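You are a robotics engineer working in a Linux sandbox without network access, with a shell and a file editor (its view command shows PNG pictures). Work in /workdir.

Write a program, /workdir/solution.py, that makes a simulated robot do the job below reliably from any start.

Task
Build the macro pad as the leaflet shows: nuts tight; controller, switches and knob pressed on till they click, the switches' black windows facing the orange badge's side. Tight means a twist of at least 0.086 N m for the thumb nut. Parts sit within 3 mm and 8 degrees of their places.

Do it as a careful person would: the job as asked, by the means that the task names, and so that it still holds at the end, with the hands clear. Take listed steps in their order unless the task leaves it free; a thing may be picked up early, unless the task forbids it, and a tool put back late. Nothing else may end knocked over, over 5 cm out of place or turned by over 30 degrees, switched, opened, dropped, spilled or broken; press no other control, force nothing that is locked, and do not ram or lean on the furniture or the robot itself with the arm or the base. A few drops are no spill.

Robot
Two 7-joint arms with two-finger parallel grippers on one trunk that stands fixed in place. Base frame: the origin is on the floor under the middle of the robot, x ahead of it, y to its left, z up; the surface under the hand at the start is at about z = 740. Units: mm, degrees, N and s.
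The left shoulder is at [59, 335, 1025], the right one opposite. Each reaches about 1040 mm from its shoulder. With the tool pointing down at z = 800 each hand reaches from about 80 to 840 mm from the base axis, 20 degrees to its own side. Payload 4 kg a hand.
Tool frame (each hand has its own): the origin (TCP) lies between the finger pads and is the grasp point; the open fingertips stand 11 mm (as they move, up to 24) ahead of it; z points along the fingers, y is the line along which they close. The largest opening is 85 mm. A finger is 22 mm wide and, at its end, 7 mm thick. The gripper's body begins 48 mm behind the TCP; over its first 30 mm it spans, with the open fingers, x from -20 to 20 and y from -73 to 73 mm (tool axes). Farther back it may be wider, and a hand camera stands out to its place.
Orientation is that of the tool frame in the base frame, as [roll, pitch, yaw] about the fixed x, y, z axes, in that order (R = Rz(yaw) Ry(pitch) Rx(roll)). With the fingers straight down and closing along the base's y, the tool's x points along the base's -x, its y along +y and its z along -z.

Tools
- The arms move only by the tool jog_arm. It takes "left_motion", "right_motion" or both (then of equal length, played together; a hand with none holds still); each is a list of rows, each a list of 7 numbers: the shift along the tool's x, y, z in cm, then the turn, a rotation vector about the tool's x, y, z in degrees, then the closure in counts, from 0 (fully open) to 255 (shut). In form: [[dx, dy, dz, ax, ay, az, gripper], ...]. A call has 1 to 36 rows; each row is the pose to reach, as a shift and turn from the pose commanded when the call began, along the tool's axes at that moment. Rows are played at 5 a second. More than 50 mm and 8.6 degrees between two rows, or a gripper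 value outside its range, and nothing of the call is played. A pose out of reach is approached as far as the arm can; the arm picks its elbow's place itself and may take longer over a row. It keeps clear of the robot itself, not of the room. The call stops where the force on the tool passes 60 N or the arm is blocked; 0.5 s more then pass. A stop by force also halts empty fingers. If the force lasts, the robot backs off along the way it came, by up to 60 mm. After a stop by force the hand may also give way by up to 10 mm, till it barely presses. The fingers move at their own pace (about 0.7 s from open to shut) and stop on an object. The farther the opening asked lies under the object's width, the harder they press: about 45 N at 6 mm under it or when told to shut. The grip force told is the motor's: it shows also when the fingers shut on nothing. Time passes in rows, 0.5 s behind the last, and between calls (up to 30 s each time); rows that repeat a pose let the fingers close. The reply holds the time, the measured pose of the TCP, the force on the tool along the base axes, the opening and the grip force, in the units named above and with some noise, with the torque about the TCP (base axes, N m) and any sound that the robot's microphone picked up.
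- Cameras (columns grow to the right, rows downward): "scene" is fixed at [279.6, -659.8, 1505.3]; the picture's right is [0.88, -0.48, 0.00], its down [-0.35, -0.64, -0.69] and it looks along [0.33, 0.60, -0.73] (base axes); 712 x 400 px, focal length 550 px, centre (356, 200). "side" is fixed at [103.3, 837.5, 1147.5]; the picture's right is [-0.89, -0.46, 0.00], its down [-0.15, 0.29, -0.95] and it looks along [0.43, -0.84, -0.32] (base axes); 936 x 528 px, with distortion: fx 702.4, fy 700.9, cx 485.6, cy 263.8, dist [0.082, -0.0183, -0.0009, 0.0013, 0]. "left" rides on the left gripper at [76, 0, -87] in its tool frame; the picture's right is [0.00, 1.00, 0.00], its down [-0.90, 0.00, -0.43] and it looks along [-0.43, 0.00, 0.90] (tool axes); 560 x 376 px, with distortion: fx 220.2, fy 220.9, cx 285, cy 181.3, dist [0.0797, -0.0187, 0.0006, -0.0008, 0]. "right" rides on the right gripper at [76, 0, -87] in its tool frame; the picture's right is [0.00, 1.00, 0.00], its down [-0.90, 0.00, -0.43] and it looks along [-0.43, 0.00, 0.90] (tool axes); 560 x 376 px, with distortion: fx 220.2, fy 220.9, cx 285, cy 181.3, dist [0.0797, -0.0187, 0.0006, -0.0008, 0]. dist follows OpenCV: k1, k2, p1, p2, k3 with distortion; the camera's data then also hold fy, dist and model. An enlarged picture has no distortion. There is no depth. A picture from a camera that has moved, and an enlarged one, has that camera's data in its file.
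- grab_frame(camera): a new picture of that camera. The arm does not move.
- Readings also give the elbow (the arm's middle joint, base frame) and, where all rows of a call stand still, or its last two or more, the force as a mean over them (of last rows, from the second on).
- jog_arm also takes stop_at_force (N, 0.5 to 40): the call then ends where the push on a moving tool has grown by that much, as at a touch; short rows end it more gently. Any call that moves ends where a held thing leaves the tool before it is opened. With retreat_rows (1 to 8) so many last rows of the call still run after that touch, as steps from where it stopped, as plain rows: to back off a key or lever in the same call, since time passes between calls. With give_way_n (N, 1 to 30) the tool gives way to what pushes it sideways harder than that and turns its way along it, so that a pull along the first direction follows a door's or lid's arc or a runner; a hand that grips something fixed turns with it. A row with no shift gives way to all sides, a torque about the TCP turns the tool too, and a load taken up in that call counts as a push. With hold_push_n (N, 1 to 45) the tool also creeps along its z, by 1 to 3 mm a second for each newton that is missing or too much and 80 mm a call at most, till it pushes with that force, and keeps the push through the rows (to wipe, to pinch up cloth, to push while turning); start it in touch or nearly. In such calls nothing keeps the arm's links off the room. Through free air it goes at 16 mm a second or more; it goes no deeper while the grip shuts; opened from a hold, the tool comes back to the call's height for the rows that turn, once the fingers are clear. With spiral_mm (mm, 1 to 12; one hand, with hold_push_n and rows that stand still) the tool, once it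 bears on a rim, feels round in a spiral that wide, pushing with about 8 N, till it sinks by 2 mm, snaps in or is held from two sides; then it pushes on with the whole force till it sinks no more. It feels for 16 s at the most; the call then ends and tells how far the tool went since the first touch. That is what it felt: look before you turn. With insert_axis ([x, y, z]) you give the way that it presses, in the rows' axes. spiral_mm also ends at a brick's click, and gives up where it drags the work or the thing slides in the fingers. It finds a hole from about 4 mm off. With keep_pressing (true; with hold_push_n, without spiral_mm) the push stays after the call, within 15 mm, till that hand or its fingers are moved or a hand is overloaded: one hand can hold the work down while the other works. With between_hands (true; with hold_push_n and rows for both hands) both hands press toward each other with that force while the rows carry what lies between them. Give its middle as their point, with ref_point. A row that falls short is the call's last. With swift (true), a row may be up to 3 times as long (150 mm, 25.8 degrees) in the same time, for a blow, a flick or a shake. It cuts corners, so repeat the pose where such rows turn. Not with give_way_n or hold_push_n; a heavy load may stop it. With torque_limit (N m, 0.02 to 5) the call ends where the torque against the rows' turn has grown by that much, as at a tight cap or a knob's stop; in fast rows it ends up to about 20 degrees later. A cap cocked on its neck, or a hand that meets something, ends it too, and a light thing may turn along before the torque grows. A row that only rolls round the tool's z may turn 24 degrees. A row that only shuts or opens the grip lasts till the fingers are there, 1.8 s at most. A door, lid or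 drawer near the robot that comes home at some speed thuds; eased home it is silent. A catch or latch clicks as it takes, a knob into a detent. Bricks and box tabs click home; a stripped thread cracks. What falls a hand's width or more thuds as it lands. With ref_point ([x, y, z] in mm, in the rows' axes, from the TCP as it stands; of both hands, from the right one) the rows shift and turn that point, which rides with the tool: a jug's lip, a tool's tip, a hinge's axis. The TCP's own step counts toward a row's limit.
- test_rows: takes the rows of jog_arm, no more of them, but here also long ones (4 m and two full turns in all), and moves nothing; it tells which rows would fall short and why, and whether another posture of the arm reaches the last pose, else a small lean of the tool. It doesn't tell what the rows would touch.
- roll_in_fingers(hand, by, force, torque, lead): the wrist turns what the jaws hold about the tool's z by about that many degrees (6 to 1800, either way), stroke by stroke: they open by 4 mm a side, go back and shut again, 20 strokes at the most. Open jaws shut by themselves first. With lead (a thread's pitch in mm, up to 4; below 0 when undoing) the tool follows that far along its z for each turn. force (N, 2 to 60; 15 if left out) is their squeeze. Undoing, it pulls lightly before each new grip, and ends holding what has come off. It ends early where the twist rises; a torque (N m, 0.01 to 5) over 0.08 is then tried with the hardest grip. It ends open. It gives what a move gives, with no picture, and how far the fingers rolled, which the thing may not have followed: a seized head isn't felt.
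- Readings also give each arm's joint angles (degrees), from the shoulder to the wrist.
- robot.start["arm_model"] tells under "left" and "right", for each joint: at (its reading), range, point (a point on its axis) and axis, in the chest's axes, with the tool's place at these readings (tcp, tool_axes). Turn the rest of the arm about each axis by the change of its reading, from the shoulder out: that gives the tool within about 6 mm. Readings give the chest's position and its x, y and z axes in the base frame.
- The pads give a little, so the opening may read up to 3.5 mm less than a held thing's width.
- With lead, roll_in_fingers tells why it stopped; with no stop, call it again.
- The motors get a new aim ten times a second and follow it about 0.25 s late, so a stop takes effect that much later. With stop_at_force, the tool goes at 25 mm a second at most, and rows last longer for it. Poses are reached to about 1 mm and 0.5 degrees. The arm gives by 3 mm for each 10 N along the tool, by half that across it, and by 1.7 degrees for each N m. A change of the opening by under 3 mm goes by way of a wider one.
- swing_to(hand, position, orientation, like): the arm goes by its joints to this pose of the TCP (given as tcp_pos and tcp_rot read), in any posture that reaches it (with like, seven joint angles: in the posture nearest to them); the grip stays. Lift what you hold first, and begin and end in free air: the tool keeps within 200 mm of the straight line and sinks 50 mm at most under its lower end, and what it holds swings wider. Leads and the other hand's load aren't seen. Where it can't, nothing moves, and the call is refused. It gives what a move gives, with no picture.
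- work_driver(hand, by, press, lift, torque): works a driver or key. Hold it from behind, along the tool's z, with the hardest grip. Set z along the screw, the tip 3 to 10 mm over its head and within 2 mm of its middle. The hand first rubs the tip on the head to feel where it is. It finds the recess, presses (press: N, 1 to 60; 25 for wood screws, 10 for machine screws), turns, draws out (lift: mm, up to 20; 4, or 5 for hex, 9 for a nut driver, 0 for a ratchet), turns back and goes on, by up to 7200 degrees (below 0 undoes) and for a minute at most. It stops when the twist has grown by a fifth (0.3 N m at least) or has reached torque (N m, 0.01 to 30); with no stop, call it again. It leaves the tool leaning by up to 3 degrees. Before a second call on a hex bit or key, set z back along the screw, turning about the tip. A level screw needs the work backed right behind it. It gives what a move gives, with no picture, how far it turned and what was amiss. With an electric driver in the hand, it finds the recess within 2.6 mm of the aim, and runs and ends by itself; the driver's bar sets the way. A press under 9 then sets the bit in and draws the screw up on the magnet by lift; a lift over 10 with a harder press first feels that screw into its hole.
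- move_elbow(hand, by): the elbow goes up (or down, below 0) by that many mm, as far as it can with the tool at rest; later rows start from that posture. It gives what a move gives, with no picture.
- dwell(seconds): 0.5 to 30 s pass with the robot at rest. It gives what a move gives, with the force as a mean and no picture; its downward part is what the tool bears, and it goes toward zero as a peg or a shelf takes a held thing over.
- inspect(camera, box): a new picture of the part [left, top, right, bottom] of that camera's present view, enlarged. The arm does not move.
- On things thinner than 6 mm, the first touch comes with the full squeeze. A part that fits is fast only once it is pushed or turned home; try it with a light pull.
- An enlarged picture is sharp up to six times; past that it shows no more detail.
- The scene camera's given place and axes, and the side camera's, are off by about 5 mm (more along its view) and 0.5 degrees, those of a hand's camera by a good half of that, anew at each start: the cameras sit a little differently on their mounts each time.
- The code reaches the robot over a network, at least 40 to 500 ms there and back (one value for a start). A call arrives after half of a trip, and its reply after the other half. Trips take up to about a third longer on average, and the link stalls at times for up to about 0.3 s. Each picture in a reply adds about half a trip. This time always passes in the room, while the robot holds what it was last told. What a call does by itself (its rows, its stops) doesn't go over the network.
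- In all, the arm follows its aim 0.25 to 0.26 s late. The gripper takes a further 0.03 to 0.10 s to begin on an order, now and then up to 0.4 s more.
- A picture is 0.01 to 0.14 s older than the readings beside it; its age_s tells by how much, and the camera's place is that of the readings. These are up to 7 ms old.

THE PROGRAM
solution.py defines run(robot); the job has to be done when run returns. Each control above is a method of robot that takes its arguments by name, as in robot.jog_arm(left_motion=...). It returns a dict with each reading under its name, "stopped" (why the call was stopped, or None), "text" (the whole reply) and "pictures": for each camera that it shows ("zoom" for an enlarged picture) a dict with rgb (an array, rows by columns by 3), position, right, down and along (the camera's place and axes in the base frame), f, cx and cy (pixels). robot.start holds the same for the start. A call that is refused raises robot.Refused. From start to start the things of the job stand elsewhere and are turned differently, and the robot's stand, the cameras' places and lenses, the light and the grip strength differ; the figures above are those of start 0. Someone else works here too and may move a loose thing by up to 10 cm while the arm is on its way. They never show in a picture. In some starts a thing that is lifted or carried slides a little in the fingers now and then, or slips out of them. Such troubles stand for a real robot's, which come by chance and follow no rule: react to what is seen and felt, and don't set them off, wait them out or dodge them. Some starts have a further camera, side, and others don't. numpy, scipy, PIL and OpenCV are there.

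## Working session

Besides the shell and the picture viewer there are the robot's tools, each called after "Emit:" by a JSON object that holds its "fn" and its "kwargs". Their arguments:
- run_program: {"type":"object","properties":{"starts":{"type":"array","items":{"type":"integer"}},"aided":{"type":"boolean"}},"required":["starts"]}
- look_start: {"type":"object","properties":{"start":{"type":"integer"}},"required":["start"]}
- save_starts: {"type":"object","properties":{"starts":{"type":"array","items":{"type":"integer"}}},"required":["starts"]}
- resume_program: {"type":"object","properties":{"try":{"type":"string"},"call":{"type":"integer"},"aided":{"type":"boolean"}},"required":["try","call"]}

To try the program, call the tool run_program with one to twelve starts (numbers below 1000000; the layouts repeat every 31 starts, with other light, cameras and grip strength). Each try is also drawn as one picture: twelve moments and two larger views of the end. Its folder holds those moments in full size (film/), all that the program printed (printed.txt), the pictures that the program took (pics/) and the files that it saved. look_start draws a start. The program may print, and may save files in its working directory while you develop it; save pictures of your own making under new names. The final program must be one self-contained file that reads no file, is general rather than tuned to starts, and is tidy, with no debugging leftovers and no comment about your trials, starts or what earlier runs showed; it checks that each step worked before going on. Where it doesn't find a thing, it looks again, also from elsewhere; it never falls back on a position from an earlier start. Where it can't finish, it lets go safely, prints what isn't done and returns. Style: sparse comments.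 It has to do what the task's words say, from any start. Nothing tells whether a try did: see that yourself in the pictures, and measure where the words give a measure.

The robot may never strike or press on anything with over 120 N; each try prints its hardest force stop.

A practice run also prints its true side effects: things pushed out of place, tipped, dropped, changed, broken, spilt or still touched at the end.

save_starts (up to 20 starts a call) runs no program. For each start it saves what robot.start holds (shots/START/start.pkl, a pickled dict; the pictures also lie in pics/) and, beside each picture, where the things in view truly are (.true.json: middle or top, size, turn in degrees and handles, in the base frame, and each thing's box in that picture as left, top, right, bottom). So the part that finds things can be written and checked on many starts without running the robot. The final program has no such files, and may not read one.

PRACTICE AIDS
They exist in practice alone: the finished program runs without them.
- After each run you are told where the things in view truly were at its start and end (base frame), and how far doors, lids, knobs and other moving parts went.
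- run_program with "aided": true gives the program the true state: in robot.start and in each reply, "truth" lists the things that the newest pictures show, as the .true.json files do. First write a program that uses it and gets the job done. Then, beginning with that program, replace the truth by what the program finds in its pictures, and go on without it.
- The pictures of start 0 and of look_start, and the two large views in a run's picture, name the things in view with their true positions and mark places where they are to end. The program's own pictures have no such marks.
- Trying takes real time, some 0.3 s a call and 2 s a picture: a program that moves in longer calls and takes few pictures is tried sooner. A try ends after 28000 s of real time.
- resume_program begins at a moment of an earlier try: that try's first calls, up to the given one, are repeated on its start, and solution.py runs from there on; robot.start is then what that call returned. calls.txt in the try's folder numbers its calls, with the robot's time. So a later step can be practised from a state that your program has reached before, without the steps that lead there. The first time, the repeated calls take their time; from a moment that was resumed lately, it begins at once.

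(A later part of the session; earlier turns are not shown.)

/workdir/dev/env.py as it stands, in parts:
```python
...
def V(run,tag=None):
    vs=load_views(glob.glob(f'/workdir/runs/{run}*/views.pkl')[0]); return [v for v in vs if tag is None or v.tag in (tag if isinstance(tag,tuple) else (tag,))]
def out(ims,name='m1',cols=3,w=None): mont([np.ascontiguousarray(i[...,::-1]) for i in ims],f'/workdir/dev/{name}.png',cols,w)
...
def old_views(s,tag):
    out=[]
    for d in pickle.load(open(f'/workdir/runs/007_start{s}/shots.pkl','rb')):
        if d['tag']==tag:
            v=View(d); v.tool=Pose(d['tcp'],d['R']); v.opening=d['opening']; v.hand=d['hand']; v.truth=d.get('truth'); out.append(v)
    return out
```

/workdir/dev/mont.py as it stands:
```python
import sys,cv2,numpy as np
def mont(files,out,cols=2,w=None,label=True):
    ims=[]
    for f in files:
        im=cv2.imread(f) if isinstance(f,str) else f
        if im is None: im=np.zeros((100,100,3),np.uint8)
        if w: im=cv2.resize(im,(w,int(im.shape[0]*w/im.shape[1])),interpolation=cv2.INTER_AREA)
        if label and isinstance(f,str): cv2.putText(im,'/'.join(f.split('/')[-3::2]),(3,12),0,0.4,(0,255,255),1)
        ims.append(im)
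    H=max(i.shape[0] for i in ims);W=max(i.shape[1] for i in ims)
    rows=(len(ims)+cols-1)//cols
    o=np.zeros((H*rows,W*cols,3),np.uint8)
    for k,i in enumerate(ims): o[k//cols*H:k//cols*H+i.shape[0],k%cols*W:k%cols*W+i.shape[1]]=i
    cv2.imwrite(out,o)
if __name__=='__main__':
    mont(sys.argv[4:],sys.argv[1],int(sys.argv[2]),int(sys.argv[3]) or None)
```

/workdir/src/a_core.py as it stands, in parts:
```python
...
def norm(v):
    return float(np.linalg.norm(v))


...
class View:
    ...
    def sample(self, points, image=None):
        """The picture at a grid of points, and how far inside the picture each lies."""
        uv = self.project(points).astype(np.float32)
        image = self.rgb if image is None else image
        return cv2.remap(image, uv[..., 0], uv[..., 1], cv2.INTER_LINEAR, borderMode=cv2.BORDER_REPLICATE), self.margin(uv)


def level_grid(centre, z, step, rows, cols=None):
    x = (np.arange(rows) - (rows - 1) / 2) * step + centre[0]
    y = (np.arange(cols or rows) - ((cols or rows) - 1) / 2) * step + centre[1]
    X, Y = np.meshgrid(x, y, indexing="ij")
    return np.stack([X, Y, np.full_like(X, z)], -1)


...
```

Emit:
{"fn": "run_program", "kwargs": {"starts": [32,34,38,43]}}

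```text
start 32: the program ran to its end; ended at 20 s after 18 calls; force stops 0; side effects: none; picture: runs/019_start32/film.png
truly, at the start (base frame, mm): steel base middle [540.0, 87.0, 754.0], turned -178.0 degrees; bottom frame middle [742.0, 326.0, 754.0], turned -85.0 degrees; pad circuit board middle [502.0, 271.0, 750.0], turned -70.0 degrees; spacer frame middle [573.0, 311.0, 754.0], turned -85.0 degrees; switch plate middle [827.0, 334.0, 753.0], turned -85.0 degrees; thumb nut middle [675.0, 159.0, 745.0], turned 46.0 degrees; thumb nut middle [718.0, 79.0, 745.0], turned 64.0 degrees; thumb nut middle [700.0, -15.0, 745.0], turned -107.0 degrees; thumb nut middle [480.0, -238.0, 745.0], turned -132.0 degrees; plug-in controller middle [728.0, 37.0, 746.0], turned -72.0 degrees; pad switch middle [586.0, 21.0, 747.0], turned 39.0 degrees; pad switch middle [728.0, -300.0, 747.0], turned -5.0 degrees; pad switch middle [681.0, 40.0, 747.0], turned 150.0 degrees; pad switch middle [515.0, 17.0, 747.0], turned 5.0 degrees; pad switch middle [681.0, -213.0, 752.0], turned -111.0 degrees; pad switch middle [632.0, -45.0, 748.0], turned -36.0 degrees
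truly, at the end (base frame, mm): steel base middle [540.0, 87.0, 754.0], turned -178.0 degrees; bottom frame middle [742.0, 326.0, 754.0], turned -85.0 degrees; pad circuit board middle [502.0, 271.0, 750.0], turned -70.0 degrees; spacer frame middle [573.0, 311.0, 754.0], turned -85.0 degrees; switch plate middle [827.0, 334.0, 753.0], turned -85.0 degrees; thumb nut middle [675.0, 159.0, 745.0], turned 46.0 degrees; thumb nut middle [718.0, 79.0, 745.0], turned 64.0 degrees; thumb nut middle [700.0, -15.0, 745.0], turned -107.0 degrees; thumb nut middle [480.0, -238.0, 745.0], turned -132.0 degrees; plug-in controller middle [728.0, 37.0, 746.0], turned -72.0 degrees; pad switch middle [586.0, 21.0, 747.0], turned 39.0 degrees; pad switch middle [728.0, -300.0, 747.0], turned -5.0 degrees; pad switch middle [681.0, 40.0, 747.0], turned 150.0 degrees; pad switch middle [515.0, 17.0, 747.0], turned 5.0 degrees; pad switch middle [681.0, -213.0, 752.0], turned -111.0 degrees; pad switch middle [632.0, -45.0, 748.0], turned -36.0 degrees

start 34: the program ran to its end; ended at 13 s after 18 calls; force stops 0; side effects: none; picture: runs/019_start34/film.png
truly, at the start (base frame, mm): steel base middle [648.0, 78.0, 754.0], turned -177.0 degrees; bottom frame middle [665.0, 344.0, 754.0], turned -106.0 degrees; pad circuit board middle [830.0, 253.0, 758.0], turned -30.0 degrees; spacer frame middle [502.0, 390.0, 754.0], turned -106.0 degrees; switch plate middle [747.0, 321.0, 753.0], turned -106.0 degrees; thumb nut middle [498.0, 164.0, 745.0], turned -88.0 degrees; thumb nut middle [408.0, -135.0, 745.0], turned -67.0 degrees; thumb nut middle [724.0, -13.0, 745.0], turned 163.0 degrees; thumb nut middle [666.0, 0.0, 745.0], turned 71.0 degrees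; plug-in controller middle [745.0, -231.0, 750.0], turned -27.0 degrees; pad switch middle [475.0, 116.0, 747.0], turned 91.0 degrees; pad switch middle [445.0, -145.0, 747.0], turned 33.0 degrees; pad switch middle [494.0, 34.0, 747.0], turned -141.0 degrees; pad switch middle [518.0, -146.0, 747.0], turned -141.0 degrees; pad switch middle [530.0, -258.0, 747.0], turned 51.0 degrees; pad switch middle [525.0, -48.0, 747.0], turned -2.0 degrees
truly, at the end (base frame, mm): steel base middle [648.0, 78.0, 754.0], turned -177.0 degrees; bottom frame middle [665.0, 344.0, 754.0], turned -106.0 degrees; pad circuit board middle [830.0, 253.0, 758.0], turned -30.0 degrees; spacer frame middle [502.0, 390.0, 754.0], turned -106.0 degrees; switch plate middle [747.0, 321.0, 753.0], turned -106.0 degrees; thumb nut middle [498.0, 164.0, 745.0], turned -88.0 degrees; thumb nut middle [408.0, -135.0, 745.0], turned -67.0 degrees; thumb nut middle [724.0, -13.0, 745.0], turned 163.0 degrees; thumb nut middle [666.0, 0.0, 745.0], turned 71.0 degrees; plug-in controller middle [745.0, -231.0, 750.0], turned -27.0 degrees; pad switch middle [475.0, 116.0, 747.0], turned 91.0 degrees; pad switch middle [445.0, -145.0, 747.0], turned 33.0 degrees; pad switch middle [494.0, 34.0, 747.0], turned -141.0 degrees; pad switch middle [518.0, -146.0, 747.0], turned -141.0 degrees; pad switch middle [530.0, -258.0, 747.0], turned 51.0 degrees; pad switch middle [525.0, -48.0, 747.0], turned -2.0 degrees

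start 38: the program ran to its end; ended at 15 s after 18 calls; force stops 0; side effects: none; picture: runs/019_start38/film.png
truly, at the start (base frame, mm): steel base middle [694.0, 30.0, 754.0], turned 61.0 degrees; bottom frame middle [770.0, 256.0, 754.0], turned -89.0 degrees; pad circuit board middle [572.0, 3.0, 750.0], turned 84.0 degrees; spacer frame middle [600.0, 254.0, 754.0], turned -89.0 degrees; switch plate middle [855.0, 257.0, 753.0], turned -89.0 degrees; thumb nut middle [650.0, -233.0, 749.0], turned -103.0 degrees; thumb nut middle [502.0, 120.0, 745.0], turned -152.0 degrees; thumb nut middle [356.0, -106.0, 745.0], turned -147.0 degrees; thumb nut middle [692.0, -92.0, 745.0], turned 41.0 degrees; plug-in controller middle [435.0, -6.0, 746.0], turned 155.0 degrees; pad switch middle [688.0, -247.0, 751.0], turned 52.0 degrees; pad switch middle [717.0, -145.0, 751.0], turned 98.0 degrees; pad switch middle [494.0, -61.0, 747.0], turned -180.0 degrees; pad switch middle [503.0, -206.0, 755.0], turned 81.0 degrees; pad switch middle [643.0, -159.0, 751.0], turned 6.0 degrees; pad switch middle [479.0, 74.0, 747.0], turned -35.0 degrees
truly, at the end (base frame, mm): steel base middle [694.0, 30.0, 754.0], turned 61.0 degrees; bottom frame middle [770.0, 256.0, 754.0], turned -89.0 degrees; pad circuit board middle [572.0, 3.0, 750.0], turned 84.0 degrees; spacer frame middle [600.0, 254.0, 754.0], turned -89.0 degrees; switch plate middle [855.0, 257.0, 753.0], turned -89.0 degrees; thumb nut middle [650.0, -233.0, 749.0], turned -103.0 degrees; thumb nut middle [502.0, 120.0, 745.0], turned -152.0 degrees; thumb nut middle [356.0, -106.0, 745.0], turned -147.0 degrees; thumb nut middle [692.0, -92.0, 745.0], turned 41.0 degrees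; plug-in controller middle [435.0, -6.0, 746.0], turned 155.0 degrees; pad switch middle [688.0, -247.0, 751.0], turned 52.0 degrees; pad switch middle [717.0, -145.0, 751.0], turned 98.0 degrees; pad switch middle [494.0, -61.0, 747.0], turned -180.0 degrees; pad switch middle [503.0, -206.0, 755.0], turned 81.0 degrees; pad switch middle [643.0, -159.0, 751.0], turned 6.0 degrees; pad switch middle [479.0, 74.0, 747.0], turned -35.0 degrees
[5 5s] left [593.  341.8 946.6] 0.0
[6 5s] right [ 594.3 -111.4  951.2] 0.0
[17 15s] left [401.9 111.7 945.9] 0.0

start 43: the program ran to its end; ended at 13 s after 18 calls; force stops 0; side effects: none; picture: runs/019_start43/film.png
truly, at the start (base frame, mm): steel base middle [467.0, 68.0, 754.0], turned -1.0 degrees; bottom frame middle [681.0, 344.0, 754.0], turned -78.0 degrees; pad circuit board middle [822.0, 424.0, 759.0], turned 24.0 degrees; spacer frame middle [515.0, 307.0, 754.0], turned -78.0 degrees; switch plate middle [764.0, 362.0, 753.0], turned -77.0 degrees; thumb nut middle [700.0, -303.0, 745.0], turned 163.0 degrees; thumb nut middle [761.0, -151.0, 745.0], turned 54.0 degrees; thumb nut middle [763.0, -316.0, 745.0], turned 177.0 degrees; thumb nut middle [378.0, -118.0, 745.0], turned -12.0 degrees; plug-in controller middle [636.0, 84.0, 746.0], turned -154.0 degrees; pad switch middle [605.0, -46.0, 747.0], turned -159.0 degrees; pad switch middle [429.0, -41.0, 747.0], turned 136.0 degrees; pad switch middle [647.0, -137.0, 751.0], turned -170.0 degrees; pad switch middle [599.0, 3.0, 747.0], turned -43.0 degrees; pad switch middle [698.0, -171.0, 751.0], turned -169.0 degrees; pad switch middle [464.0, -160.0, 747.0], turned -41.0 degrees
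truly, at the end (base frame, mm): steel base middle [467.0, 68.0, 754.0], turned -1.0 degrees; bottom frame middle [681.0, 344.0, 754.0], turned -78.0 degrees; pad circuit board middle [822.0, 424.0, 759.0], turned 24.0 degrees; spacer frame middle [515.0, 307.0, 754.0], turned -78.0 degrees; switch plate middle [764.0, 362.0, 753.0], turned -77.0 degrees; thumb nut middle [700.0, -303.0, 745.0], turned 163.0 degrees; thumb nut middle [761.0, -151.0, 745.0], turned 54.0 degrees; thumb nut middle [763.0, -316.0, 745.0], turned 177.0 degrees; thumb nut middle [378.0, -118.0, 745.0], turned -12.0 degrees; plug-in controller middle [636.0, 84.0, 746.0], turned -154.0 degrees; pad switch middle [605.0, -46.0, 747.0], turned -159.0 degrees; pad switch middle [429.0, -41.0, 747.0], turned 136.0 degrees; pad switch middle [647.0, -137.0, 751.0], turned -170.0 degrees; pad switch middle [599.0, 3.0, 747.0], turned -43.0 degrees; pad switch middle [698.0, -171.0, 751.0], turned -169.0 degrees; pad switch middle [464.0, -160.0, 747.0], turned -41.0 degrees
[2 2s] left [402.6 343.2 950.4] 0.0
[12 8s] right [ 713.  -338.6  954.3] 18.1
[15 10s] right [ 590.7 -336.1  953.2] 0.14
```

```bash
cd /workdir/dev; cat >> env.py <<'EOF'
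def mosaic(vs,z=740,step=1.0):
    g=level_grid((620,0),z,step,int(760/step),int(1200/step))
    best=np.full(g.shape[:2],-1e9); im=np.zeros((*g.shape[:2],3),np.uint8)
    for v in vs:
        c,m=v.sample(g)
        d=g-v.pos; sc=-np.linalg.norm(d[...,:2],axis=-1)/np.abs(d[...,2])+np.minimum(m,30)/100
        sc[(m<1)|(d@v.axes[2]<0)]=-1e9
        k=sc>best; im[k]=c[k]; best[k]=sc[k]
    return im[::-1,::-1].copy()
EOF
cat > t.py <<'EOF'
from env import *
out([mosaic(V(f'019_start{s}','survey')) for s in (32,34,38,43)],cols=2,w=950)
EOF
python3 t.py
```

```text
(no output)
```

View /workdir/dev/m1.png

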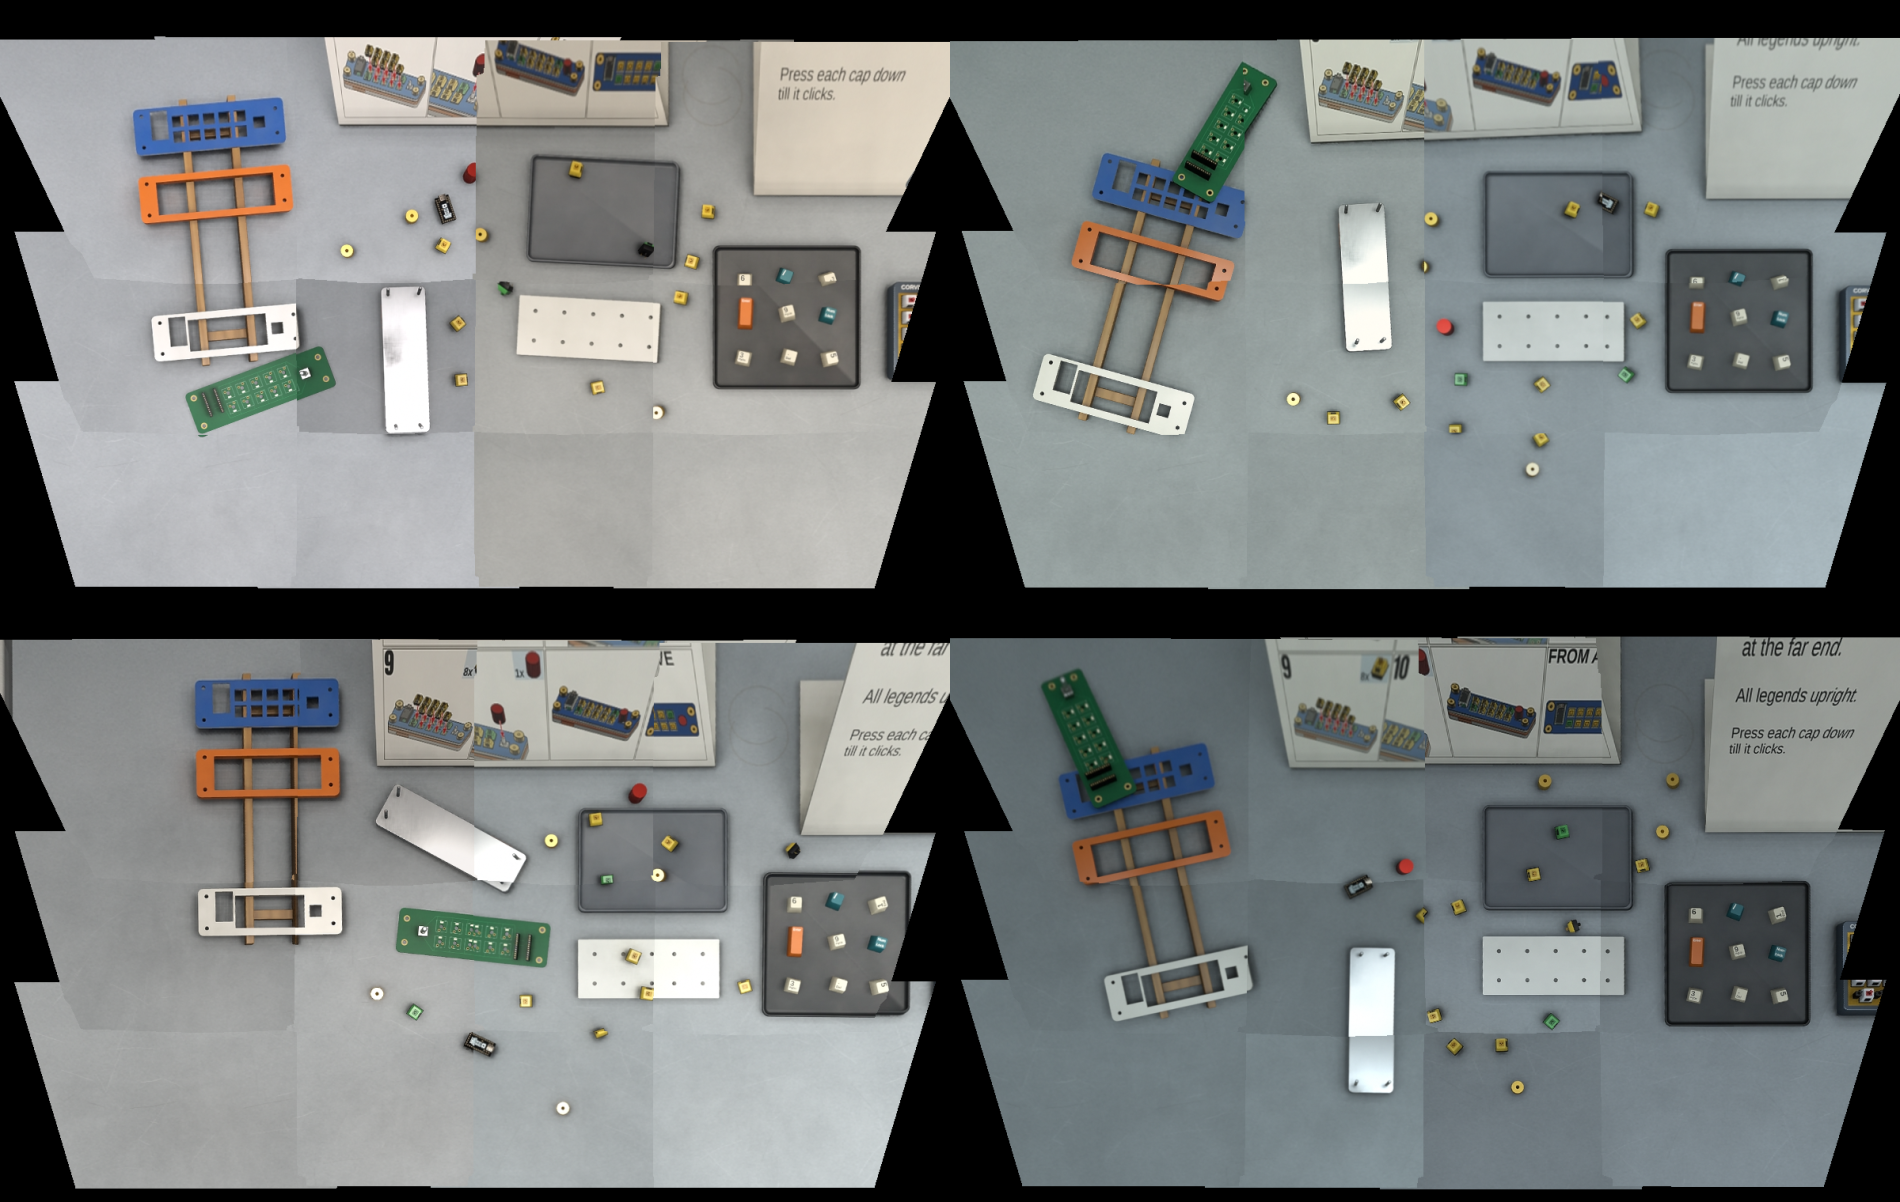

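```bash
cd /workdir/dev; cat > t.py <<'EOF'
from env import *
sets={s:V(f'019_start{s}','survey') for s in (32,34,38,43)}
sets.update({s:old_views(s,'survey') for s in (1,4,5,8,9,13)})
for s,vs in sets.items():
    for h in ('left','right'):
        m=np.array([np.median(v.rgb.reshape(-1,3),0) for v in vs if v.hand==h])
        t=m/m.mean(1,keepdims=True)
        print(s,h,np.median(t,0),t.std(0).round(3),m.mean(1).round())
EOF
python3 t.py
```

```text
32 left [0.99 1.   1.02] [0. 0. 0.] [189. 176. 177. 177. 151. 185.]
32 right [1.02 1.01 0.98] [0. 0. 0.] [168. 167. 133. 151. 165. 183.]
34 left [0.96 1.03 1.02] [0.   0.01 0.  ] [157. 149. 137. 148. 156. 153.]
34 right [0.94 1.02 1.05] [0. 0. 0.] [149. 143. 130. 137. 140. 171.]
38 left [1. 1. 1.] [0. 0. 0.] [164. 150. 138. 135. 169. 172.]
38 right [0.98 1.01 1.01] [0.01 0.   0.01] [172. 165. 149. 148. 159. 192.]
43 left [0.92 1.02 1.05] [0.01 0.01 0.  ] [120. 109. 100. 115. 108. 130.]
43 right [0.93 1.02 1.05] [0.01 0.   0.01] [117. 126. 101. 113.  93. 129.]
1 left [0.96 1.01 1.03] [0.01 0.01 0.  ] [120. 117. 115. 112. 104. 117.]
1 right [1.01 1.   0.99] [0.01 0.   0.01] [141. 140. 119. 111. 110. 141.]
4 left [0.92 0.99 1.09] [0.01 0.   0.01] [ 94.  90.  93. 102. 104. 106.]
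4 right [0.91 1.   1.09] [0.01 0.   0.01] [111. 105.  99. 103.  78. 106.]
5 left [0.97 1.02 1.01] [0.01 0.01 0.01] [155. 131. 148. 141. 145. 136.]
5 right [0.91 1.02 1.07] [0.   0.   0.01] [133. 132. 124. 128. 109. 132.]
8 left [0.91 1.02 1.07] [0.01 0.01 0.01] [114.  99. 117. 125.  91. 131.]
8 right [0.95 1.02 1.04] [0.01 0.   0.01] [115. 116. 101. 102.  96. 121.]
9 left [0.93 1.01 1.06] [0.01 0.   0.01] [128. 111. 120. 117. 123. 125.]
9 right [0.96 1.02 1.02] [0.01 0.   0.01] [139. 115. 118. 116. 138. 138.]
13 left [0.93 1.01 1.06] [0.   0.01 0.  ] [128. 119. 113. 112. 128. 134.]
13 right [0.96 1.01 1.04] [0.   0.   0.01] [137. 136. 121. 124. 123. 157.]
```

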